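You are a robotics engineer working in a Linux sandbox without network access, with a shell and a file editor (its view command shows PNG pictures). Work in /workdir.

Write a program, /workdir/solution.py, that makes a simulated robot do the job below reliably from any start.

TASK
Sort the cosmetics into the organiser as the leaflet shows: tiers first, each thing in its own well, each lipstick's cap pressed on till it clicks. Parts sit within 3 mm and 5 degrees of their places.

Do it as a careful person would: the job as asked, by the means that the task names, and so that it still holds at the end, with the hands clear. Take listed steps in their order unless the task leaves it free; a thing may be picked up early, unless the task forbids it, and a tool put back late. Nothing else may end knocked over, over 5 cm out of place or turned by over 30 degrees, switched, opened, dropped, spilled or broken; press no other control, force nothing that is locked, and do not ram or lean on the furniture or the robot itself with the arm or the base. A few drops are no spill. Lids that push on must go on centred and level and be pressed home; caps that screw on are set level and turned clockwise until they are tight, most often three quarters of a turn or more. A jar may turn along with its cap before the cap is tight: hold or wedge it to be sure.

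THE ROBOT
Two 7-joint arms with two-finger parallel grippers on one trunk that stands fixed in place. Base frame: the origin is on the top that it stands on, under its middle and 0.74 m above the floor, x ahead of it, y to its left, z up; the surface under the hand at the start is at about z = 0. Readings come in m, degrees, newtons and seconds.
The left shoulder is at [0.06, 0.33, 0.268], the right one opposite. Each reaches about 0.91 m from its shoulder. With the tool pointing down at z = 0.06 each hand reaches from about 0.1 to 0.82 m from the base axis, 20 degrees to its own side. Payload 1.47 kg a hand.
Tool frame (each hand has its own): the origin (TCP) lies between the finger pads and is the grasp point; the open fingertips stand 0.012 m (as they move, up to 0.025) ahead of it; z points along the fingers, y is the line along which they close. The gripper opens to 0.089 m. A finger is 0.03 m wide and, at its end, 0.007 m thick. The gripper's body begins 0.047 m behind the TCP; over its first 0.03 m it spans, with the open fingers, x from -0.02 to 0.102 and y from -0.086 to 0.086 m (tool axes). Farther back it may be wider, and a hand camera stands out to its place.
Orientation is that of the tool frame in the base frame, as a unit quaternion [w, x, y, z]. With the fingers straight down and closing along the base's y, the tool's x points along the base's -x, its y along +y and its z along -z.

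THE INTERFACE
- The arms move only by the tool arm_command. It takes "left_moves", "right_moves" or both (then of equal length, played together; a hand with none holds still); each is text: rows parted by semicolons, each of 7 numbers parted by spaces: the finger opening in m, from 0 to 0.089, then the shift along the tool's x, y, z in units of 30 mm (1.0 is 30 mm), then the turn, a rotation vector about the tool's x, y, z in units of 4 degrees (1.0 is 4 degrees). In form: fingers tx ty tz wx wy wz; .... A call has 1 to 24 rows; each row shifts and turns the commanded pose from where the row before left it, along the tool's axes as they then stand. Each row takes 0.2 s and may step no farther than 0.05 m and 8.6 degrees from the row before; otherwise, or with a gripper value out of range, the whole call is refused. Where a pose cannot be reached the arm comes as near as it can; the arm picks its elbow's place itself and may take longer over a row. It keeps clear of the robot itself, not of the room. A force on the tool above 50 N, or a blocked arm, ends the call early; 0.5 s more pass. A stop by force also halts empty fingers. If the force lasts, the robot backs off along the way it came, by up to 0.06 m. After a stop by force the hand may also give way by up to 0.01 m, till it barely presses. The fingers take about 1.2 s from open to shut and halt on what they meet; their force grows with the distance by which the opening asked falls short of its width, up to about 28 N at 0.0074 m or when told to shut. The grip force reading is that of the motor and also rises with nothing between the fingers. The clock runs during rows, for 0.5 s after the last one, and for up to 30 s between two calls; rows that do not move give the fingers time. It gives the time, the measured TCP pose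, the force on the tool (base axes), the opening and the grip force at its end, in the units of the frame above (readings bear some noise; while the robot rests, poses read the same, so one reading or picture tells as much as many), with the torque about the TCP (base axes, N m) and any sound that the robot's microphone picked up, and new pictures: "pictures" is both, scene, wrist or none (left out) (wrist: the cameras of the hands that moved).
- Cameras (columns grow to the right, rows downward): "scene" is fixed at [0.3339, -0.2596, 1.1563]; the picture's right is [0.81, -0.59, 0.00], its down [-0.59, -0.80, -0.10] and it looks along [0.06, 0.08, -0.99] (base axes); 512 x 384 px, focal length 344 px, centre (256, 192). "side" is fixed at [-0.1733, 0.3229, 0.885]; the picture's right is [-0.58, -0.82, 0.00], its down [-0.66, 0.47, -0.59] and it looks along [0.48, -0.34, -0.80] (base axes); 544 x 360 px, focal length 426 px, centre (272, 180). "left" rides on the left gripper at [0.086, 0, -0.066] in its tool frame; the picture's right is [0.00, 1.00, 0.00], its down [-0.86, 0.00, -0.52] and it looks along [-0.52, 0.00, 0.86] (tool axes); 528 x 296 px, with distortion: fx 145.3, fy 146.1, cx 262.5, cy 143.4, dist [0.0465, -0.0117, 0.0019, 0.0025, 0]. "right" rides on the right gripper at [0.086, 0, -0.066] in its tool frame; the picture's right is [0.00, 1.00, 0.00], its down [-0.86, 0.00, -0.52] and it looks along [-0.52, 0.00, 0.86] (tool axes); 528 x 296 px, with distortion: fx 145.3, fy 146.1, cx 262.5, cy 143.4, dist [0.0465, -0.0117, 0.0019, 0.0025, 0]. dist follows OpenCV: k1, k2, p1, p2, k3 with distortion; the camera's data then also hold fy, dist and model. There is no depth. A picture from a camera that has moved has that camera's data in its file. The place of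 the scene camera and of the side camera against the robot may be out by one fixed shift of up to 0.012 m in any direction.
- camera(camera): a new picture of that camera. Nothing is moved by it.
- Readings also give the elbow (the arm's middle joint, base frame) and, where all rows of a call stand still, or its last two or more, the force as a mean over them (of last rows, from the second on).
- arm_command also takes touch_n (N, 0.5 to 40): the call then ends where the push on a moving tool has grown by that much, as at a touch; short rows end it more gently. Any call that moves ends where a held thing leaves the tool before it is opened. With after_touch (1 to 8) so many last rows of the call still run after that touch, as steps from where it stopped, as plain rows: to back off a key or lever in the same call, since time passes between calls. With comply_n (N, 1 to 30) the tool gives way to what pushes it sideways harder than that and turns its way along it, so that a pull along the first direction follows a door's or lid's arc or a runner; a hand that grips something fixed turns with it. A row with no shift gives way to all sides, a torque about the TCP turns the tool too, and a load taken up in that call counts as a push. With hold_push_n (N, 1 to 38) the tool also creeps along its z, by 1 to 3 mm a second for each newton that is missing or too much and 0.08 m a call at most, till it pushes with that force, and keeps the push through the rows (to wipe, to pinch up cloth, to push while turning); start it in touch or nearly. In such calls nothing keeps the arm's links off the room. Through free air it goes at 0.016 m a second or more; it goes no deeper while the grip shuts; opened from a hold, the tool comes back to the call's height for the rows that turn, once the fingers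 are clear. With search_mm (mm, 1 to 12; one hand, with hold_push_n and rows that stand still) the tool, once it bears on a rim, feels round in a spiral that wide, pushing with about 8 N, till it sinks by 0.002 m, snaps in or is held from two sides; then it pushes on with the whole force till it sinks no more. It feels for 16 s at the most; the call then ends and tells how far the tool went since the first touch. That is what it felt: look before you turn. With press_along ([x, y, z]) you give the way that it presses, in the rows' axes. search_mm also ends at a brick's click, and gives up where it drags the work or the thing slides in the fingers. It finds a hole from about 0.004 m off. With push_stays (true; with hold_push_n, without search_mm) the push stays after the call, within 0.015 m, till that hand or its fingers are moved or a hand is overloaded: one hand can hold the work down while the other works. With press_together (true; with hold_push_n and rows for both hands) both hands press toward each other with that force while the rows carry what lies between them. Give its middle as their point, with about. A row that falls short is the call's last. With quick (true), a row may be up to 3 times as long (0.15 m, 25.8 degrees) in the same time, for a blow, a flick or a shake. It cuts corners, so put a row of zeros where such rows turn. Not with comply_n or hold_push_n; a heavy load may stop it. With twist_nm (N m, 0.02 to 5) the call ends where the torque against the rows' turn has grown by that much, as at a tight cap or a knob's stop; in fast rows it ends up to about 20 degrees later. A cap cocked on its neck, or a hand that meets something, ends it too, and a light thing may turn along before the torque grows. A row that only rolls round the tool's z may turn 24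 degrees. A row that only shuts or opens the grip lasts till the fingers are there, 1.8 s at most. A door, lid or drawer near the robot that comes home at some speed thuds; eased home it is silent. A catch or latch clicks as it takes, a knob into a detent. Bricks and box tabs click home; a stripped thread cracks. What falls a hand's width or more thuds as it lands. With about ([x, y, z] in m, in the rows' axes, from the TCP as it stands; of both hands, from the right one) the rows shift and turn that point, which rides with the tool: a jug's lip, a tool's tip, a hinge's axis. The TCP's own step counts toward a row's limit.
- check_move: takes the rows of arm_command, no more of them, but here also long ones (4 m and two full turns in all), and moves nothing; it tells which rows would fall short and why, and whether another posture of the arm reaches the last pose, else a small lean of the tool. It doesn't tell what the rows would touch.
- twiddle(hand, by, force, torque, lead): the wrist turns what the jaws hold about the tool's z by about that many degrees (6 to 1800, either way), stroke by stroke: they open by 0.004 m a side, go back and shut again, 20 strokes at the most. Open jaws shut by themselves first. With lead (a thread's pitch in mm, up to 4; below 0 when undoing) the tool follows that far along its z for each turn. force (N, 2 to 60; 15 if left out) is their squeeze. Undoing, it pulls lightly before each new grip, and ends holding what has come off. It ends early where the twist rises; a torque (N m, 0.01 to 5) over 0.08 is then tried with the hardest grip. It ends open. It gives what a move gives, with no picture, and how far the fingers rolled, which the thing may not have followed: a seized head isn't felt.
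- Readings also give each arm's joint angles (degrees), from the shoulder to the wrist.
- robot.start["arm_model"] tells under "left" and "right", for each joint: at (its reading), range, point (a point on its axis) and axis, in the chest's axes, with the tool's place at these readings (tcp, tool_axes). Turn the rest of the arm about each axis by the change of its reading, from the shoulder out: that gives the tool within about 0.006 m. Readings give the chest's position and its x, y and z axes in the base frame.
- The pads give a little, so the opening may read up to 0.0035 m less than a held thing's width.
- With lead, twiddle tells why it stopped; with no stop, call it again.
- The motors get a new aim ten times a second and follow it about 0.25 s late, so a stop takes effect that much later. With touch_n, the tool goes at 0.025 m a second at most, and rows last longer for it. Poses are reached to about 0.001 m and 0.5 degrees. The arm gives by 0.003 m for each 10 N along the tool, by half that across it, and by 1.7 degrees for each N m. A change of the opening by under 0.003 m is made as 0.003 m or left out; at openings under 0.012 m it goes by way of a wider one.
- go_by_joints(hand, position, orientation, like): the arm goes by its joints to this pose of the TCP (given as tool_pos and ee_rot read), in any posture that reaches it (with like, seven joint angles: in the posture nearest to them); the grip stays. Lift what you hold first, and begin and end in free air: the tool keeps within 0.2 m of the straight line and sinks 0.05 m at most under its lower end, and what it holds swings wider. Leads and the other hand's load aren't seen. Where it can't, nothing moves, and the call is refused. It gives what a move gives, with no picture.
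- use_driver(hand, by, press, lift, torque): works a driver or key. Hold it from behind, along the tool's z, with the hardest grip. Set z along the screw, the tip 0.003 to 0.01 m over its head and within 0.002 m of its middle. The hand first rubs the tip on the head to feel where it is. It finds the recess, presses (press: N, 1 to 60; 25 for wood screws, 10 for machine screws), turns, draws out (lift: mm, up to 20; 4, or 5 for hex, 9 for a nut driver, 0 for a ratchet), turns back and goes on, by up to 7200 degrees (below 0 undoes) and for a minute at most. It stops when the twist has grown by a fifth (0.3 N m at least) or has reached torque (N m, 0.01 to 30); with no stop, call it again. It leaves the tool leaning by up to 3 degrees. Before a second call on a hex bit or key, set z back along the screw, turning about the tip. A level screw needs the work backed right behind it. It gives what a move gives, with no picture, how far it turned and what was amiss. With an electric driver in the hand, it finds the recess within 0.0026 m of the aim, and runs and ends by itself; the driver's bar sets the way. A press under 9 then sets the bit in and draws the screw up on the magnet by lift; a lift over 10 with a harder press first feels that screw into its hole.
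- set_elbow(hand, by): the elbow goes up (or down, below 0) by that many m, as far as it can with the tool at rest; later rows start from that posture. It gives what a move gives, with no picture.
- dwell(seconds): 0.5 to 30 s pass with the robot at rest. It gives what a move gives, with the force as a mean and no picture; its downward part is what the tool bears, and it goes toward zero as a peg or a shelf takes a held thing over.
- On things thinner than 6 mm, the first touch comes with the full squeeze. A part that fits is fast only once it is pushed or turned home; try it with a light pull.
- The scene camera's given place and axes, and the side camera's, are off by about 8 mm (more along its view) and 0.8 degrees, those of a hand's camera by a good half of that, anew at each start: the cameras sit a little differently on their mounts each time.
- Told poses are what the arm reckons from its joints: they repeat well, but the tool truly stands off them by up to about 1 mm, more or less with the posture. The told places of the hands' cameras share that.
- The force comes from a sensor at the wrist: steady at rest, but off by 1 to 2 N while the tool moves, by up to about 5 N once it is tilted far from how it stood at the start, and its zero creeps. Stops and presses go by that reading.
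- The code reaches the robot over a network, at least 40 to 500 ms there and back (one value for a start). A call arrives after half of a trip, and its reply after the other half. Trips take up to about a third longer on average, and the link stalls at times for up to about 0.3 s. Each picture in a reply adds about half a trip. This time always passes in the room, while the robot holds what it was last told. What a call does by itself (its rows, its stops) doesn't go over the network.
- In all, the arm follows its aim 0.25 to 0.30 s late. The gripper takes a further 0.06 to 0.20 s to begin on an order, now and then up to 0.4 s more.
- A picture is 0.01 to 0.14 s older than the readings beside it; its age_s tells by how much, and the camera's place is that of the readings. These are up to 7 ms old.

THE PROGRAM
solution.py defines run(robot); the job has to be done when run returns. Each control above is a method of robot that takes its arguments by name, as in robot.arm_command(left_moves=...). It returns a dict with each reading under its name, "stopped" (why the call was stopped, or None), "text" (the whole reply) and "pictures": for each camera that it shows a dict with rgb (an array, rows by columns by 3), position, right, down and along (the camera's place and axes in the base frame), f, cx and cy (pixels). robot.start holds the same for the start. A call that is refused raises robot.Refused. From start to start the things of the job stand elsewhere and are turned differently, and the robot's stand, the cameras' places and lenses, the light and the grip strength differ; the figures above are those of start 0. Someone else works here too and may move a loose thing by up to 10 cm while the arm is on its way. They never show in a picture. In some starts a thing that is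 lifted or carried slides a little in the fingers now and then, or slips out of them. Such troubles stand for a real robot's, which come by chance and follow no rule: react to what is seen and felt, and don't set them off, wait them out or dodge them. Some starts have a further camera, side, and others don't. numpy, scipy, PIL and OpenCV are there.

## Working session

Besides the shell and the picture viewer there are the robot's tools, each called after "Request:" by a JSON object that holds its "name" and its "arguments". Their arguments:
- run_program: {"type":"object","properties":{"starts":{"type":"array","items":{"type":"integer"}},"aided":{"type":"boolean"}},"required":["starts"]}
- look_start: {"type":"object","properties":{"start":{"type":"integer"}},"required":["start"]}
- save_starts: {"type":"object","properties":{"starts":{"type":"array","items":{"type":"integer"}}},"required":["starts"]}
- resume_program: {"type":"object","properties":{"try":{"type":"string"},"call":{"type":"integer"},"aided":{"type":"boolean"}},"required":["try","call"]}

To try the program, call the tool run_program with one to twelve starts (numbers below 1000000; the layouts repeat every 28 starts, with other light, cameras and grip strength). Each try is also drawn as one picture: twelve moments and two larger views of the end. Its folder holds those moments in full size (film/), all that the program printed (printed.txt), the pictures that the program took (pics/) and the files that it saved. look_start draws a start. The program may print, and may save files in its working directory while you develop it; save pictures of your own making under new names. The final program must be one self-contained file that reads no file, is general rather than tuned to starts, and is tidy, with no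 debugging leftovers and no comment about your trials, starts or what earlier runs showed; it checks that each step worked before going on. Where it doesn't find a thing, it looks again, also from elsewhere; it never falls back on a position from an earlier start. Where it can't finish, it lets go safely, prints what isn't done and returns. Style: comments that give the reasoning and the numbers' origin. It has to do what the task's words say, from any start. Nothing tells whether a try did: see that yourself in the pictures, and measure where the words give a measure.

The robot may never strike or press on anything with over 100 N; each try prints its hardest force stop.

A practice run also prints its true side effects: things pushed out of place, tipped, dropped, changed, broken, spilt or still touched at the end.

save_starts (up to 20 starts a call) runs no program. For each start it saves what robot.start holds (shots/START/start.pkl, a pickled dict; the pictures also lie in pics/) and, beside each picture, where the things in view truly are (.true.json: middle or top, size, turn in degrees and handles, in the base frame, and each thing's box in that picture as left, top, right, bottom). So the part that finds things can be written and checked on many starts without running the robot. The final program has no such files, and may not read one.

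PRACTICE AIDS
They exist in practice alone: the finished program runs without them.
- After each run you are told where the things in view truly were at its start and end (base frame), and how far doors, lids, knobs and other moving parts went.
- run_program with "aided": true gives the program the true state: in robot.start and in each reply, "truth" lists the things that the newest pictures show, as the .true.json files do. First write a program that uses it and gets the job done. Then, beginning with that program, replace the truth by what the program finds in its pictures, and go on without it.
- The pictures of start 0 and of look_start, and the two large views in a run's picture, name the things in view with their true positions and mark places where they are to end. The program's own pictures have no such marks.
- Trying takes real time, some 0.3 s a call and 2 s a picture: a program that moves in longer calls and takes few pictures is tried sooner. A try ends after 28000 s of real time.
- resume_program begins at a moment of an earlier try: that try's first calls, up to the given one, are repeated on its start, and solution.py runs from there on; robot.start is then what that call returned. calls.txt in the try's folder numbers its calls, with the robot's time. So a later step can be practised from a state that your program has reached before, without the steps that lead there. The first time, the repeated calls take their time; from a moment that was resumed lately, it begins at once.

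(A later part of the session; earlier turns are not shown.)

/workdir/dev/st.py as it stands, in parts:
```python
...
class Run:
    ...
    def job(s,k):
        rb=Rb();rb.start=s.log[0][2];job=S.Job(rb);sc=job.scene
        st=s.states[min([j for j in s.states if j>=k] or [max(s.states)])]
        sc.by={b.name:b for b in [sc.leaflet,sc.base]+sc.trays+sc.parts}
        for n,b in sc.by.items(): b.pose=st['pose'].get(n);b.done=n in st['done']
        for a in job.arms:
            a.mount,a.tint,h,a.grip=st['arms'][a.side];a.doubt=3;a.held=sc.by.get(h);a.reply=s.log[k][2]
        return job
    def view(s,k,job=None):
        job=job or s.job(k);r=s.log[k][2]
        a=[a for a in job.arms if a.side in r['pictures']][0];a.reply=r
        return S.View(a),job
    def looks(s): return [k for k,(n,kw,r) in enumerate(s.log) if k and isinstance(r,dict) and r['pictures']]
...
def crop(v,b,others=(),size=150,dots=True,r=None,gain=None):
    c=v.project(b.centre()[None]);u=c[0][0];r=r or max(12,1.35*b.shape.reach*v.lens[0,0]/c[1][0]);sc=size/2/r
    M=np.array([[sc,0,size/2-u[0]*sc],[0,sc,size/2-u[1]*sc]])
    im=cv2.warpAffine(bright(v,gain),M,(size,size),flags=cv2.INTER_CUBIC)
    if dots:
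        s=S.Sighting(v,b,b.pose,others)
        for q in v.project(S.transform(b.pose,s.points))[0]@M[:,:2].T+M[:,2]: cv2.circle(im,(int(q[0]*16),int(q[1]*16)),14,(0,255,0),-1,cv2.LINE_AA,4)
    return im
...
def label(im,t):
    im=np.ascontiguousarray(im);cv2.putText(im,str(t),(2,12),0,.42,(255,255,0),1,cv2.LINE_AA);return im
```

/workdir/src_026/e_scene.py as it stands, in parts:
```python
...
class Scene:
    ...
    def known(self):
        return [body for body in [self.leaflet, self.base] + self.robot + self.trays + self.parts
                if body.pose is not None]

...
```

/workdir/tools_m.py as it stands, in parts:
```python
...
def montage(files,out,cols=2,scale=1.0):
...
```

Request:
{"name": "run_program", "arguments": {"starts": [52,53,54,55,71,72,73]}}

```text
start 52: the program ran to its end; ended at 2808 s after 1364 calls; force stops 0; side effects: none; picture: runs/026_start52/film.png
truly, at the start (base frame, m): low tier middle [0.281, -0.204, 0.013], turned 180.0 degrees; lipstick middle [0.267, 0.415, 0.038], turned -72.0 degrees; lipstick middle [0.206, 0.395, 0.038], turned -72.0 degrees; lipstick middle [0.247, 0.273, 0.038], turned -72.0 degrees; glitter pot middle [0.226, 0.334, 0.022], turned -72.0 degrees; hair wax pot middle [0.267, 0.212, 0.023], turned -72.0 degrees; middle tier middle [0.318, -0.279, 0.02], turned -5.0 degrees; cologne bottle middle [0.307, 0.293, 0.039], turned -72.0 degrees; primer bottle middle [0.287, 0.354, 0.045], turned -72.0 degrees; foundation bottle middle [0.5, 0.437, 0.047], turned -97.0 degrees; cleansing milk bottle middle [0.485, 0.31, 0.046], turned -97.0 degrees; high tier middle [0.362, -0.398, 0.028], turned 162.0 degrees; hand cream tube middle [0.556, 0.366, 0.053], turned -97.0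 degrees; aloe gel bottle middle [0.548, 0.303, 0.06], turned -97.0 degrees; mascara middle [0.492, 0.374, 0.052], turned -97.0 degrees; blusher brush middle [0.477, 0.247, 0.055], turned -97.0 degrees
truly, at the end (base frame, m): low tier middle [0.277, -0.01, 0.023], turned -90.0 degrees; lipstick middle [0.278, 0.088, 0.054], turned -88.0 degrees; lipstick middle [0.277, 0.039, 0.054], turned -90.0 degrees; lipstick middle [0.277, -0.01, 0.054], turned -90.0 degrees; glitter pot middle [0.277, -0.059, 0.038], turned -161.0 degrees; hair wax pot middle [0.276, -0.108, 0.039], turned -90.0 degrees; middle tier middle [0.328, -0.01, 0.03], turned -90.0 degrees; cologne bottle middle [0.328, 0.088, 0.066], turned -90.0 degrees; primer bottle middle [0.328, 0.022, 0.072], turned -90.0 degrees; foundation bottle middle [0.328, -0.043, 0.073], turned -91.0 degrees; cleansing milk bottle middle [0.328, -0.108, 0.072], turned -91.0 degrees; high tier middle [0.379, -0.01, 0.038], turned -90.0 degrees; hand cream tube middle [0.379, 0.088, 0.093], turned -88.0 degrees; aloe gel bottle middle [0.379, 0.038, 0.1], turned -90.0 degrees; mascara middle [0.379, -0.011, 0.092], turned -91.0 degrees; blusher brush middle [0.379, -0.06, 0.095], turned -87.0 degrees
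the hand met something over the purple cap
the glitter isn't where it was
the pink cap isn't where it was
the pink lipstick isn't where it was
the pink cap isn't where it was
all is in its place

start 53: the program ran to its end; ended at 2310 s after 1270 calls; force stops 0; side effects: none; picture: runs/026_start53/film.png
truly, at the start (base frame, m): low tier middle [0.326, -0.341, 0.013], turned 0.0 degrees; lipstick middle [0.253, 0.272, 0.038], turned -82.0 degrees; lipstick middle [0.189, 0.262, 0.038], turned -82.0 degrees; lipstick middle [0.208, 0.136, 0.038], turned -82.0 degrees; glitter pot middle [0.199, 0.199, 0.022], turned -82.0 degrees; hair wax pot middle [0.218, 0.073, 0.023], turned -82.0 degrees; middle tier middle [0.355, -0.413, 0.02], turned 3.0 degrees; cologne bottle middle [0.272, 0.145, 0.039], turned -82.0 degrees; primer bottle middle [0.262, 0.209, 0.045], turned -82.0 degrees; foundation bottle middle [0.449, 0.287, 0.047], turned -91.0 degrees; cleansing milk bottle middle [0.446, 0.159, 0.046], turned -91.0 degrees; high tier middle [0.4, -0.518, 0.028], turned -10.0 degrees; hand cream tube middle [0.512, 0.222, 0.053], turned -91.0 degrees; aloe gel bottle middle [0.51, 0.158, 0.06], turned -91.0 degrees; mascara middle [0.448, 0.223, 0.052], turned -91.0 degrees; blusher brush middle [0.445, 0.095, 0.055], turned -91.0 degrees
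truly, at the end (base frame, m): low tier middle [0.278, -0.16, 0.023], turned -90.0 degrees; lipstick middle [0.277, -0.063, 0.054], turned -90.0 degrees; lipstick middle [0.278, -0.111, 0.054], turned -91.0 degrees; lipstick middle [0.278, -0.16, 0.054], turned -89.0 degrees; glitter pot middle [0.278, -0.209, 0.038], turned -91.0 degrees; hair wax pot middle [0.277, -0.258, 0.039], turned -90.0 degrees; middle tier middle [0.329, -0.16, 0.03], turned -90.0 degrees; cologne bottle middle [0.329, -0.062, 0.066], turned -89.0 degrees; primer bottle middle [0.329, -0.127, 0.072], turned -94.0 degrees; foundation bottle middle [0.45, 0.287, 0.047], turned -91.0 degrees; cleansing milk bottle middle [0.329, -0.258, 0.072], turned -90.0 degrees; high tier middle [0.379, -0.16, 0.038], turned -90.0 degrees; hand cream tube middle [0.379, -0.063, 0.093], turned -95.0 degrees; aloe gel bottle middle [0.379, -0.111, 0.1], turned -91.0 degrees; mascara middle [0.379, -0.161, 0.092], turned -90.0 degrees; blusher brush middle [0.379, -0.209, 0.095], turned -91.0 degrees
the middle tier isn't where it was
the middle tier isn't to be seen
not done: middle tier, foundation

start 54: the program ran to its end; ended at 2605 s after 1430 calls; force stops 0; side effects: none; picture: runs/026_start54/film.png
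truly, at the start (base frame, m): low tier middle [0.39, -0.335, 0.013], turned 179.0 degrees; lipstick middle [0.241, 0.246, 0.038], turned -74.0 degrees; lipstick middle [0.18, 0.228, 0.038], turned -74.0 degrees; lipstick middle [0.216, 0.105, 0.038], turned -74.0 degrees; glitter pot middle [0.198, 0.167, 0.022], turned -74.0 degrees; hair wax pot middle [0.234, 0.044, 0.023], turned -74.0 degrees; middle tier middle [0.3, -0.468, 0.02], turned 8.0 degrees; cologne bottle middle [0.277, 0.123, 0.039], turned -74.0 degrees; primer bottle middle [0.259, 0.185, 0.045], turned -74.0 degrees; foundation bottle middle [0.46, 0.246, 0.047], turned -90.0 degrees; cleansing milk bottle middle [0.46, 0.118, 0.046], turned -90.0 degrees; high tier middle [0.412, -0.576, 0.028], turned -11.0 degrees; hand cream tube middle [0.524, 0.182, 0.053], turned -90.0 degrees; aloe gel bottle middle [0.524, 0.118, 0.06], turned -90.0 degrees; mascara middle [0.46, 0.182, 0.052], turned -90.0 degrees; blusher brush middle [0.46, 0.054, 0.055], turned -90.0 degrees
truly, at the end (base frame, m): low tier middle [0.277, -0.16, 0.023], turned -90.0 degrees; lipstick middle [0.277, -0.061, 0.054], turned -169.0 degrees; lipstick middle [0.277, -0.111, 0.054], turned -90.0 degrees; lipstick middle [0.277, -0.16, 0.054], turned -90.0 degrees; glitter pot middle [0.276, -0.209, 0.038], turned -90.0 degrees; hair wax pot middle [0.276, -0.258, 0.039], turned -90.0 degrees; middle tier middle [0.328, -0.16, 0.03], turned -90.0 degrees; cologne bottle middle [0.329, -0.061, 0.066], turned -88.0 degrees; primer bottle middle [0.329, -0.126, 0.072], turned -90.0 degrees; foundation bottle middle [0.329, -0.192, 0.073], turned -91.0 degrees; cleansing milk bottle middle [0.328, -0.257, 0.072], turned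 -90.0 degrees; high tier middle [0.379, -0.16, 0.038], turned -90.0 degrees; hand cream tube middle [0.378, -0.062, 0.093], turned -93.0 degrees; aloe gel bottle middle [0.379, -0.111, 0.1], turned -91.0 degrees; mascara middle [0.379, -0.16, 0.092], turned -90.0 degrees; blusher brush middle [0.379, -0.209, 0.095], turned -90.0 degrees
the purple cap has slipped out of the fingers
the red lipstick has slipped out of the fingers
one view is left out: the right arm didn't get there: None
the pink cap has slipped out of the fingers
the pink cap has slipped out of the fingers
all is in its place

start 55: the program ran to its end; ended at 2620 s after 1259 calls; force stops 0; side effects: none; picture: runs/026_start55/film.png
truly, at the start (base frame, m): low tier middle [0.299, -0.288, 0.013], turned 1.0 degrees; lipstick middle [0.243, 0.302, 0.038], turned -68.0 degrees; lipstick middle [0.183, 0.278, 0.038], turned -68.0 degrees; lipstick middle [0.232, 0.159, 0.038], turned -68.0 degrees; glitter pot middle [0.208, 0.219, 0.022], turned -68.0 degrees; hair wax pot middle [0.256, 0.1, 0.023], turned -68.0 degrees; middle tier middle [0.32, -0.367, 0.02], turned 1.0 degrees; cologne bottle middle [0.291, 0.184, 0.039], turned -68.0 degrees; primer bottle middle [0.267, 0.243, 0.045], turned -68.0 degrees; foundation bottle middle [0.43, 0.33, 0.047], turned -88.0 degrees; cleansing milk bottle middle [0.435, 0.202, 0.046], turned -88.0 degrees; high tier middle [0.426, -0.513, 0.028], turned -36.0 degrees; hand cream tube middle [0.497, 0.268, 0.053], turned -88.0 degrees; aloe gel bottle middle [0.499, 0.204, 0.06], turned -88.0 degrees; mascara middle [0.433, 0.266, 0.052], turned -88.0 degrees; blusher brush middle [0.438, 0.138, 0.055], turned -88.0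 degrees
truly, at the end (base frame, m): low tier middle [0.227, -0.11, 0.023], turned -90.0 degrees; lipstick middle [0.228, -0.013, 0.054], turned -91.0 degrees; lipstick middle [0.227, -0.061, 0.054], turned 150.0 degrees; lipstick middle [0.227, -0.11, 0.054], turned -91.0 degrees; glitter pot middle [0.227, -0.16, 0.038], turned -90.0 degrees; hair wax pot middle [0.227, -0.208, 0.039], turned -89.0 degrees; middle tier middle [0.278, -0.11, 0.03], turned -90.0 degrees; cologne bottle middle [0.278, -0.012, 0.066], turned -89.0 degrees; primer bottle middle [0.277, -0.077, 0.072], turned -90.0 degrees; foundation bottle middle [0.278, -0.143, 0.073], turned -89.0 degrees; cleansing milk bottle middle [0.278, -0.208, 0.072], turned -85.0 degrees; high tier middle [0.329, -0.11, 0.038], turned -90.0 degrees; hand cream tube middle [0.329, -0.011, 0.093], turned -89.0 degrees; aloe gel bottle middle [0.329, -0.061, 0.1], turned -91.0 degrees; mascara middle [0.329, -0.109, 0.092], turned -89.0 degrees; blusher brush middle [0.329, -0.159, 0.095], turned -89.0 degrees
the pink cap isn't where it was
all is in its place

start 71: the program ran to its end; ended at 1926 s after 1055 calls; force stops 0; side effects: none; picture: runs/026_start71/film.png
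truly, at the start (base frame, m): low tier middle [0.37, -0.452, 0.013], turned 0.0 degrees; lipstick middle [0.231, 0.152, 0.038], turned -100.0 degrees; lipstick middle [0.168, 0.163, 0.038], turned -100.0 degrees; lipstick middle [0.146, 0.037, 0.038], turned -100.0 degrees; glitter pot middle [0.157, 0.1, 0.022], turned -100.0 degrees; hair wax pot middle [0.135, -0.026, 0.023], turned -100.0 degrees; middle tier middle [0.346, -0.528, 0.02], turned 0.0 degrees; cologne bottle middle [0.209, 0.026, 0.039], turned -100.0 degrees; primer bottle middle [0.22, 0.089, 0.045], turned -100.0 degrees; foundation bottle middle [0.466, 0.142, 0.047], turned -94.0 degrees; cleansing milk bottle middle [0.456, 0.014, 0.046], turned -94.0 degrees; high tier middle [0.321, -0.687, 0.028], turned 149.0 degrees; hand cream tube middle [0.524, 0.073, 0.053], turned -94.0 degrees; aloe gel bottle middle [0.52, 0.009, 0.06], turned -94.0 degrees; mascara middle [0.461, 0.078, 0.052], turned -94.0 degrees; blusher brush middle [0.451, -0.05, 0.055], turned -94.0 degrees
truly, at the end (base frame, m): low tier middle [0.277, -0.26, 0.023], turned -90.0 degrees; lipstick middle [0.277, -0.162, 0.054], turned -89.0 degrees; lipstick middle [0.277, -0.211, 0.054], turned -87.0 degrees; lipstick middle [0.277, -0.26, 0.054], turned -89.0 degrees; glitter pot middle [0.278, -0.309, 0.038], turned -88.0 degrees; hair wax pot middle [0.277, -0.358, 0.039], turned -88.0 degrees; middle tier middle [0.328, -0.26, 0.03], turned -90.0 degrees; cologne bottle middle [0.328, -0.162, 0.066], turned -89.0 degrees; primer bottle middle [0.327, -0.228, 0.072], turned -87.0 degrees; foundation bottle middle [0.328, -0.293, 0.073], turned -89.0 degrees; cleansing milk bottle middle [0.328, -0.357, 0.072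], turned -89.0 degrees; high tier middle [0.379, -0.26, 0.038], turned -90.0 degrees; hand cream tube middle [0.378, -0.162, 0.093], turned -91.0 degrees; aloe gel bottle middle [0.379, -0.211, 0.1], turned -89.0 degrees; mascara middle [0.379, -0.26, 0.092], turned -89.0 degrees; blusher brush middle [0.379, -0.308, 0.095], turned -89.0 degrees
all is in its place

start 72: the program ran to its end; ended at 2350 s after 1238 calls; force stops 0; side effects: none; picture: runs/026_start72/film.png
truly, at the start (base frame, m): low tier middle [0.323, -0.352, 0.013], turned 2.0 degrees; lipstick middle [0.287, 0.256, 0.038], turned -90.0 degrees; lipstick middle [0.223, 0.256, 0.038], turned -90.0 degrees; lipstick middle [0.223, 0.128, 0.038], turned -90.0 degrees; glitter pot middle [0.223, 0.192, 0.022], turned -90.0 degrees; hair wax pot middle [0.224, 0.064, 0.023], turned -90.0 degrees; middle tier middle [0.281, -0.432, 0.02], turned -1.0 degrees; cologne bottle middle [0.287, 0.128, 0.039], turned -90.0 degrees; primer bottle middle [0.287, 0.192, 0.045], turned -90.0 degrees; foundation bottle middle [0.46, 0.246, 0.047], turned -90.0 degrees; cleansing milk bottle middle [0.46, 0.118, 0.046], turned -90.0 degrees; high tier middle [0.402, -0.531, 0.028], turned -4.0 degrees; hand cream tube middle [0.524, 0.182, 0.053], turned -90.0 degrees; aloe gel bottle middle [0.524, 0.118, 0.06], turned -90.0 degrees; mascara middle [0.46, 0.182, 0.052], turned -90.0 degrees; blusher brush middle [0.46, 0.054, 0.055], turned -90.0 degrees
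truly, at the end (base frame, m): low tier middle [0.277, -0.16, 0.023], turned -90.0 degrees; lipstick middle [0.277, -0.062, 0.054], turned -90.0 degrees; lipstick middle [0.277, -0.111, 0.054], turned -90.0 degrees; lipstick middle [0.277, -0.16, 0.054], turned -90.0 degrees; glitter pot middle [0.277, -0.209, 0.038], turned -89.0 degrees; hair wax pot middle [0.276, -0.258, 0.039], turned -90.0 degrees; middle tier middle [0.328, -0.16, 0.03], turned -90.0 degrees; cologne bottle middle [0.329, -0.062, 0.066], turned -84.0 degrees; primer bottle middle [0.329, -0.127, 0.072], turned -91.0 degrees; foundation bottle middle [0.329, -0.193, 0.073], turned -88.0 degrees; cleansing milk bottle middle [0.329, -0.259, 0.072], turned -90.0 degrees; high tier middle [0.379, -0.16, 0.038], turned -90.0 degrees; hand cream tube middle [0.38, -0.062, 0.093], turned -91.0 degrees; aloe gel bottle middle [0.38, -0.111, 0.1], turned -89.0 degrees; mascara middle [0.38, -0.159, 0.092], turned -90.0 degrees; blusher brush middle [0.379, -0.209, 0.095], turned -89.0 degrees
the red cap has slipped out of the fingers
the red cap has slipped out of the fingers
the red cap isn't where it was
all is in its place

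start 73: the program ran to its end; ended at 2117 s after 1093 calls; force stops 0; side effects: none; picture: runs/026_start73/film.png
truly, at the start (base frame, m): low tier middle [0.367, -0.297, 0.013], turned 3.0 degrees; lipstick middle [0.27, 0.303, 0.038], turned -76.0 degrees; lipstick middle [0.208, 0.288, 0.038], turned -76.0 degrees; lipstick middle [0.238, 0.163, 0.038], turned -76.0 degrees; glitter pot middle [0.223, 0.225, 0.022], turned -76.0 degrees; hair wax pot middle [0.254, 0.101, 0.023], turned -76.0 degrees; middle tier middle [0.376, -0.388, 0.02], turned 10.0 degrees; cologne bottle middle [0.301, 0.179, 0.039], turned -76.0 degrees; primer bottle middle [0.285, 0.241, 0.045], turned -76.0 degrees; foundation bottle middle [0.509, 0.334, 0.047], turned -96.0 degrees; cleansing milk bottle middle [0.494, 0.207, 0.046], turned -96.0 degrees; high tier middle [0.343, -0.5, 0.028], turned 173.0 degrees; hand cream tube middle [0.565, 0.264, 0.053], turned -96.0 degrees; aloe gel bottle middle [0.558, 0.2, 0.06], turned -96.0 degrees; mascara middle [0.501, 0.271, 0.052], turned -96.0 degrees; blusher brush middle [0.487, 0.144, 0.055], turned -96.0 degrees
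truly, at the end (base frame, m): low tier middle [0.277, -0.11, 0.023], turned -90.0 degrees; lipstick middle [0.277, -0.011, 0.054], turned -87.0 degrees; lipstick middle [0.277, -0.06, 0.054], turned -88.0 degrees; lipstick middle [0.277, -0.11, 0.054], turned -88.0 degrees; glitter pot middle [0.277, -0.158, 0.038], turned -89.0 degrees; hair wax pot middle [0.277, -0.208, 0.039], turned -89.0 degrees; middle tier middle [0.328, -0.11, 0.03], turned -90.0 degrees; cologne bottle middle [0.328, -0.012, 0.066], turned -88.0 degrees; primer bottle middle [0.329, -0.077, 0.072], turned -88.0 degrees; foundation bottle middle [0.328, -0.143, 0.073], turned -90.0 degrees; cleansing milk bottle middle [0.327, -0.209, 0.072], turned -90.0 degrees; high tier middle [0.379, -0.111, 0.038], turned -90.0 degrees; hand cream tube middle [0.379, -0.012, 0.093], turned -94.0 degrees; aloe gel bottle middle [0.38, -0.062, 0.1], turned -90.0 degrees; mascara middle [0.379, -0.111, 0.092], turned -90.0 degrees; blusher brush middle [0.379, -0.16, 0.095], turned -90.0 degrees
all is in its place
```

```bash
cd /workdir; grep -n -B14 -A30 "TROUBLE" runs/026_start53/notes.txt | cut -c1-170 | head -90
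```

```text
434-739   elbow [8.2 -26.6 -21.7 -84.4] [-16.9 -24.6 -.06 -93.8] [-16.8 -24.7 -.10 -93.9]
435-742   elbow [-51.5 -1.50 -21.0 7.3] [-72.8 -1.48 -.00 6.9] [-51.4 -1.60 -20.9 7.2]
436-744 travel left [449 288 239] -166 room 34.8 [40.0 .00]
437-746   elbow [-145 40.3 107 36.7] [-72.9 -.15 -.01 6.9] [-82.7 .10 9.8 6.9]
438-748   elbow [-65.3 -8.7 22.2 9.4] [-41.1 -7.9 .01 12.3] [-40.5 -8.0 -.60 12.2]
439-751   elbow [-16.4 -16.7 20.5 14.2] [6.0 -15.5 -.02 19.5] [5.3 -15.6 .60 19.5]
440-754 confirm foundation 1.22 1.22 .96 [.14 -.26] .00
441-758 confirm foundation 1.20 1.26 .94 [.11 -.60] .00
442-762 width foundation 23.1 23.1 35.1
443-763 inhand [1.12 1.12] [.00 -.00]
444-763 travel left [329 -193 261] -165 room 18.0 [.00 .00]
445-766   elbow [20.4 6.1 20.2 55.2] [39.6 5.8 .00 53.5] [38.5 5.6 1.10 53.7]
446-769 inhand [.68 .69] [.61 .00]
447-769 confirm middle tier .23 .27 .43
448:769 TROUBLE the middle tier isn't where it was
449-770 travel left [450 287 261] -166 room 18.0 [.00 .00]
450-774 inhand [1.03 1.03] [.00 -.00]
451-778 down foundation [.72 -.16 .00]
452-781 travel left [395 -161 186] -180 room 17.9 [.00 .00]
453-786 travel left [349 -96.6 186] -108 room 17.9 [.00 .00]
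454-791 travel left [274 -121 186] -36.0 room 17.9 [.00 .00]
455-795   elbow [41.9 8.8 23.8 -148] [64.6 8.1 .00 -151] [61.6 8.1 3.1 -151]
456-798 travel left [274 -200 186] 36.0 room 74.4 [.00 .00]
457-803 travel left [349 -224 186] -252 room 74.1 [.00 .00]
458-808 offers [.55 .54 .53 .50 .50 .49]
459-808 travel left [440 450 230] -90.0 room 63.6 [.00 .00]
460-811   elbow [61.6 16.3 -34.2 15.7] [30.9 13.7 .01 22.8] [30.0 13.8 1.00 22.9]
461-815 travel left [440 250 230] -90.0 room 94.1 [.00 .00]
462-818 travel left [440 50.0 230] -90.0 room 99.0 [.00 .00]
463-821 travel left [260 50.0 230] 90.0 room 99.0 [.00 .00]
464-825 travel left [260 250 230] 90.0 room 71.9 [.00 .00]
465-828 travel left [260 450 230] 90.0 room 69.5 [.00 .00]
466-830   elbow [27.8 -60.7 -27.3 -73.0] [-9.1 -53.2 -.01 -99.1] [-10.1 -53.3 .80 -99.9]
467-833 travel left [300 100 186] -120 room 97.4 [.00 .00]
468-836   elbow [-26.5 -45.7 49.1 30.4] [29.7 -29.1 .03 61.3] [29.5 -29.1 .30 61.2]
469-840 travel left [330 150 186] -30.0 room 99.0 [.00 .00]
470-846 travel left [400 120 186] 60.0 room 99.0 [.00 .00]
471-849   elbow [62.1 -11.8 -29.2 -82.2] [31.8 -10.2 .01 -88.0] [31.7 -10.1 .10 -88.1]
472-853 travel left [200 780 350] -100 room 18.7 [.00 .00]
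473-857   elbow [-3.9 -7.6 -25.0 -28.4] [-30.4 -6.8 -.00 -31.2] [-26.6 -6.8 -3.5 -30.9]
474-860   elbow [-47.4 -1.80 -24.9 7.5] [-72.7 -1.55 -.00 7.0] [-47.3 -1.70 -24.9 7.4]
475-862 travel right [440 -650 230] 90.0 room 40.5 [.00 .00]
476-863   elbow [-148 43.1 108 38.2] [-72.7 -1.38 -.00 6.8] [-85.4 -1.60 12.4 6.2]
477-865   elbow [-64.3 5.7 25.2 51.8] [-40.0 5.2 -.00 49.9] [-43.1 5.1 3.2 50.0]
478-867 travel right [440 -450 230] 90.0 room 48.5 [.00 .00]
```

```bash
cd /workdir; grep -B5 -A1 "TROUBLE" runs/026_start52/notes.txt runs/026_start55/notes.txt -h | cut -c1-150; grep -B4 "TROUBLE the red cap isn" runs/026_start72/notes.txt | cut -c1-150; cat dev/vw.py
```

```text
417 MOUTH purple cap -.81 -1.83
418 PLAN over purple cap right [350 -420 .00] 1.00
419 travel right [435 -198 159] -119 room 92.2 [.00 .00]
422   elbow [56.7 -32.3 -51.9 -99.9] [8.2 -19.1 -4.5 -118] [8.8 -19.3 -4.7 -117]
425 confirm purple cap 1.01 1.34 .97 [-1.09 -1.81] .99
428 TROUBLE the hand met something over the purple cap
430 travel right [509 -183 180] -180 room 54.5 [.00 .00]
--
802  nb wax 1.25 900
802  nb red lipstick .82 437
802  nb pink lipstick 1.03 332
802  nb purple lipstick 1.07 363
806 confirm glitter -.84 -.74 -.16
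806 TROUBLE the glitter isn't where it was
808 travel left [293 333 186] -180 room 96.4 [.00 .00]
--
1084 press 14 [1.21 2.56 .54]
1087 PLAN home pink cap right 4.6 [6.7 3.9 48.6] -.95 -30.0 120
1088 travel right [207 -236 201] -150 room 88.4 [.00 .00]
1092 confirm pink cap 1.26 1.27 .99 [.34 -.15] .00
1096 confirm pink cap .11 .17 .38
1096 TROUBLE the pink cap isn't where it was
1098 travel right [268 -240 186] -180 room 96.8 [.00 .00]
--
1160 inhand [.97 .97] [.00 -.00]
1160  held pink cap .93 [-.52 .02 -.15] .01
1160 confirm pink lipstick .49 .55 .53 [.08 .16] .00
1163 inhand [.72 .77] [.61 -.00]
1163 confirm pink lipstick .11 .21 .40
1163 TROUBLE the pink lipstick isn't where it was
1164 travel left [208 -240 225] .00 room 22.8 [.00 .00]
--
1205 offers []
1205 PLAN home pink cap left 3.6 [7.8 -.00 48.6] -.95 -195 -15.0
1206 travel left [208 -240 201] -180 room 78.8 [.00 .00]
1210 confirm pink cap .81 .83 .80 [.21 -.24] .00
1214 confirm pink cap .06 .09 .41
1214 TROUBLE the pink cap isn't where it was
1216 travel left [267 -240 186] -180 room 71.1 [.00 .00]
--
347 MOUTH pink cap -.90 -1.79
348 PLAN over pink cap left [440 -141 10.5] .00
349 travel left [441 -86.5 159] -208 room 80.8 [.00 .00]
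353 confirm pink cap .82 .86 .75 [.36 -.49] .10
357 confirm pink cap -.69 -.65 -.15
357 TROUBLE the pink cap isn't where it was
359 travel left [509 -87.1 180] -180 room 29.3 [.00 .00]
334 offers []
334 found red cap 1.71 [469 -558 10.5] [.49 .87 .00] 60.9
334 travel right [442 -603 146] 58.7 room 63.0 [.00 .00]
339 confirm red cap -.54 -.51 -.17
339 TROUBLE the red cap isn't where it was
from st import *
# vw.py RUN k,k,.. [names for dots]
R=Run(sys.argv[1]);L=R.looks();ims=[]
for k in map(int,sys.argv[2].split(',')):
    k=max(j for j in L if j<=k);v,job=R.view(k);sc=job.scene
    ims.append(label(whole(v,[sc.by[n] for n in sys.argv[3:]],sc.known(),1.25),k))
montage(ims,'../tmp/a.png',2)
```

```bash
cd /workdir; grep -h "confirm .* tier" runs/026_start53/notes.txt | awk '{printf "%s %s %s | ", $1,$3,$7}'; echo; cd dev; OMP_NUM_THREADS=1 python3 vw.py 026_start53 768,769,780,785,790,797 "middle tier"
```

```text
111 low 1.13 | 115 low 1.19 | 140 low 1.15 | 147 middle 1.07 | 151 middle 1.11 | 177 middle 1.16 | 185 high 1.05 | 188 high 1.09 | 221 high 1.21 | 478 high .76 | 481 high 0 | 489 high 1.06 | 522 high .89 | 525 high .90 | 532 high .89 | 554 high 0 | 557 high 0 | 564 high 1.01 | 582 high 1.02 | 585 high 0 | 592 high .95 | 613 high 1.08 | 616 high 1.07 | 623 high 0 | 642 middle 1.18 | 646 middle 1.14 | 653 middle 1.14 | 690 middle .94 | 694 middle 0 | 703 middle 0 | 723 middle 1.12 | 727 middle 1.09 | 734 middle 1.10 | 769 middle .43 | 937 low 1.18 | 941 low 1.23 | 948 low 1.15 | 980 low 1.09 | 984 low 1.03 | 991 low 1.10 | 1028 low 1.16 | 1032 low 1.01 | 1039 low 1.15 | 1058 low .95 | 1062 low .99 | 1069 low .83 | 1090 low .95 | 1094 low 0 | 1103 low .88 | 
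```

View /workdir/tmp/a.png

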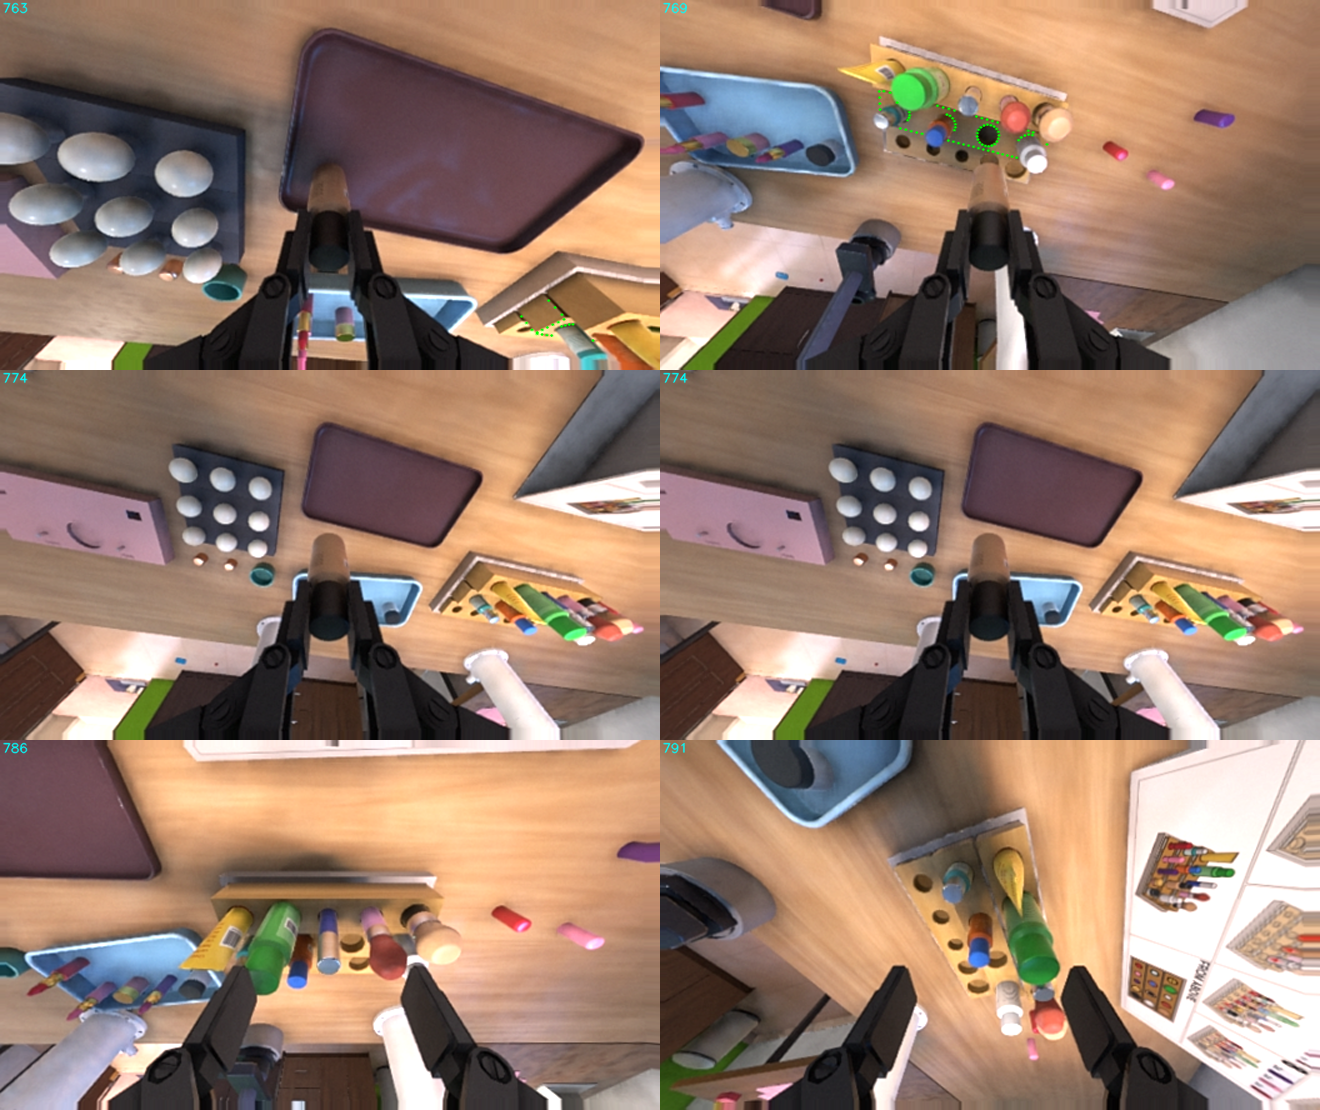

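```bash
cd /workdir; for r in runs/02[1-6]_*; do awk -v r=${r#runs/} '/TROUBLE.*isn.t where it was/{printf "%s %s | ", r, prev} {prev=$0}' $r/notes.txt; done | sed 's/confirm //g; s/_start/:/g' | fold -w 200; echo; echo; cat runs/02[1-6]_*/notes.txt | grep ' confirm ' | grep '\[' | sed 's/\[.*//' | awk '$NF>0 && $NF<0.62 {print $3,$4,$NF}' | sed 's/ [-0-9.]* / /' | sort | awk '{k=$1" "($2~/^[a-z]/?$2:""); a[k]=a[k]" "$NF} END{for(k in a) print k":"a[k]}' | cut -c1-200
```

```text
021:30 747 tube -.36 -.16 .20 | 021:32 1070 pink cap .26 .26 .42 | 021:34 704 middle tier .12 .21 .41 | 021:36 99 low tier .54 .58 .78 | 021:36 368 red cap -.52 -.47 -.05 | 021:39 367 purple cap -.88 
-.73 -.15 | 023:31 304  nb purple cap -.78 211 | 023:35 1059 pink cap -.01 .04 .35 | 023:35 1113 pink cap -.17 .02 .36 | 023:40 471 base .21 .31 .42 | 023:64 458 red cap -.52 -.51 -.16 | 025:47 605 pu
rple cap -.19 -.06 .07 | 025:47 1402 middle tier .19 .23 .42 | 025:48 327 red cap -.88 -.87 -.31 | 025:50 841 aloe -.94 -.89 -.30 | 026:52 806 glitter -.84 -.74 -.16 | 026:52 1096 pink cap .11 .17 .38
 | 026:52 1163 pink lipstick .11 .21 .40 | 026:52 1214 pink cap .06 .09 .41 | 026:53 769 middle tier .23 .27 .43 | 026:55 357 pink cap -.69 -.65 -.15 | 026:72 339 red cap -.54 -.51 -.17 | 

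red cap: .55 .58 .58 .61
mascara : .53 .59 .61
foundation : .61
cologne : .54 .56 .58 .61 .61
purple lipstick: .46 .48 .52 .52 .53 .53 .54 .54 .54 .55 .55 .55 .55 .55 .56 .57 .57 .57 .57 .57 .58 .58 .58 .59 .59 .59 .59 .60 .60 .60 .60 .60 .60 .60 .60 .61 .61 .61 .61 .61
pink lipstick: .46 .47 .48 .48 .49 .52 .52 .53 .53 .53 .54 .54 .55 .56 .56 .56 .56 .56 .57 .58 .58 .59 .59 .59 .59 .60 .60 .60 .61 .61 .61 .61
kabuki : .52 .53 .54 .56 .56 .58 .59 .59 .60 .61
red lipstick: .50 .50 .51 .55 .55 .58 .58 .60 .60 .60 .60 .60 .61 .61 .61 .61 .61 .61
purple cap: .59 .60
pink cap: .47 .48 .48 .51 .52 .52 .53 .53 .54 .55 .56 .56 .56 .57 .57 .57 .57 .57 .58 .59 .59 .59 .59 .59 .59 .59 .60 .60
tube : .58
glitter : .47 .51 .52 .56 .57 .60 .60
middle tier: .46 .50 .51 .54 .58awk: fatal: cannot open file `runs/022_start0/notes.txt' for reading: No such file or directory
```

```bash
cd /workdir/dev; cat > h1.py <<'E'
from st import *
R=Run('026_start52');ims=[]
for k,names in ((1092,['pink cap']),(1096,['pink cap']),(1163,['pink lipstick']),(1214,['pink cap']),(425,['purple cap']),(431,['purple cap'])):
    k=max(j for j in R.looks() if j<=k);v,job=R.view(k,R.job(k-1));sc=job.scene;b=sc.by[names[0]]
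    if b.pose is None: b.pose=R.job(425).scene.by[names[0]].pose
    ims.append(label(crop(v,b,sc.known(),330,r=55),k))
montage(ims,'../tmp/a.png',3)
for k in range(424,430): print(k,R.log[k][0],R.log[k][2].get('stopped'),R.log[k][2].get('right_tool_pos'),R.log[k][2].get('right_ft_force'))
E
OMP_NUM_THREADS=1 python3 h1.py; sed -n '/^425/,/^470/p' ../runs/026_start52/notes.txt | grep -v 'travel\|elbow' | cut -c1-140 | head -20
```

```text
424 check_move None None None
425 arm_command None [0.4346, -0.1984, 0.1592] [-0.2, 0.2, -0.4]
426 arm_command None [0.4331, -0.1985, 0.1594] [0.0, 0.2, -0.5]
427 arm_command None [0.4324, -0.1999, 0.0663] [-0.3, 0.4, -0.5]
428 arm_command stopped in row 9 (right hand): the force on the tool changed by as much as was asked; the commanded pose now lies on the row's line, as far along as the tool got [0.4331, -0.1993, 0.0362] [0.1, 0.4, 0.0]
429 arm_command None [0.4323, -0.2003, 0.159] [-0.3, 0.1, -0.3]
425 confirm purple cap 1.01 1.34 .97 [-1.09 -1.81] .99
428 TROUBLE the hand met something over the purple cap
448 stock red cap .99
448 offers []
448 found purple cap 1.60 [443 -182 10.5] [.51 .86 .00] 59.3
453 confirm purple cap 1.15 1.22 1.00 [.60 .46] .44
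459 confirm purple cap 1.01 1.11 .92 [-.81 -.10] 1.17
459 MOUTH purple cap -.71 -1.85
460 PLAN over purple cap right [350 -420 .00] 1.00
467 confirm purple cap 1.10 1.30 .93 [-.23 -.46] .26
471 confirm purple cap 1.26 1.41 1.01 [-.77 -.21] .39
473 width purple cap 20.8 20.9 32.9
474 inhand [1.40 1.45] [-1.33 -.00]
479 inhand [.38 .52] [-1.33 .00]
483 down purple cap [.65 -.16 -.02]
489 confirm purple cap .97 .97 .88 [.75 .16] .00
489 WAY UP purple cap .02
491 PLAN home kabuki right .00 [-.00 -.00 46.7] -1.00 60.0 .00
499 confirm kabuki .82 .86 .82 [.32 .30] .00
499  nb cologne 1.16 536
```

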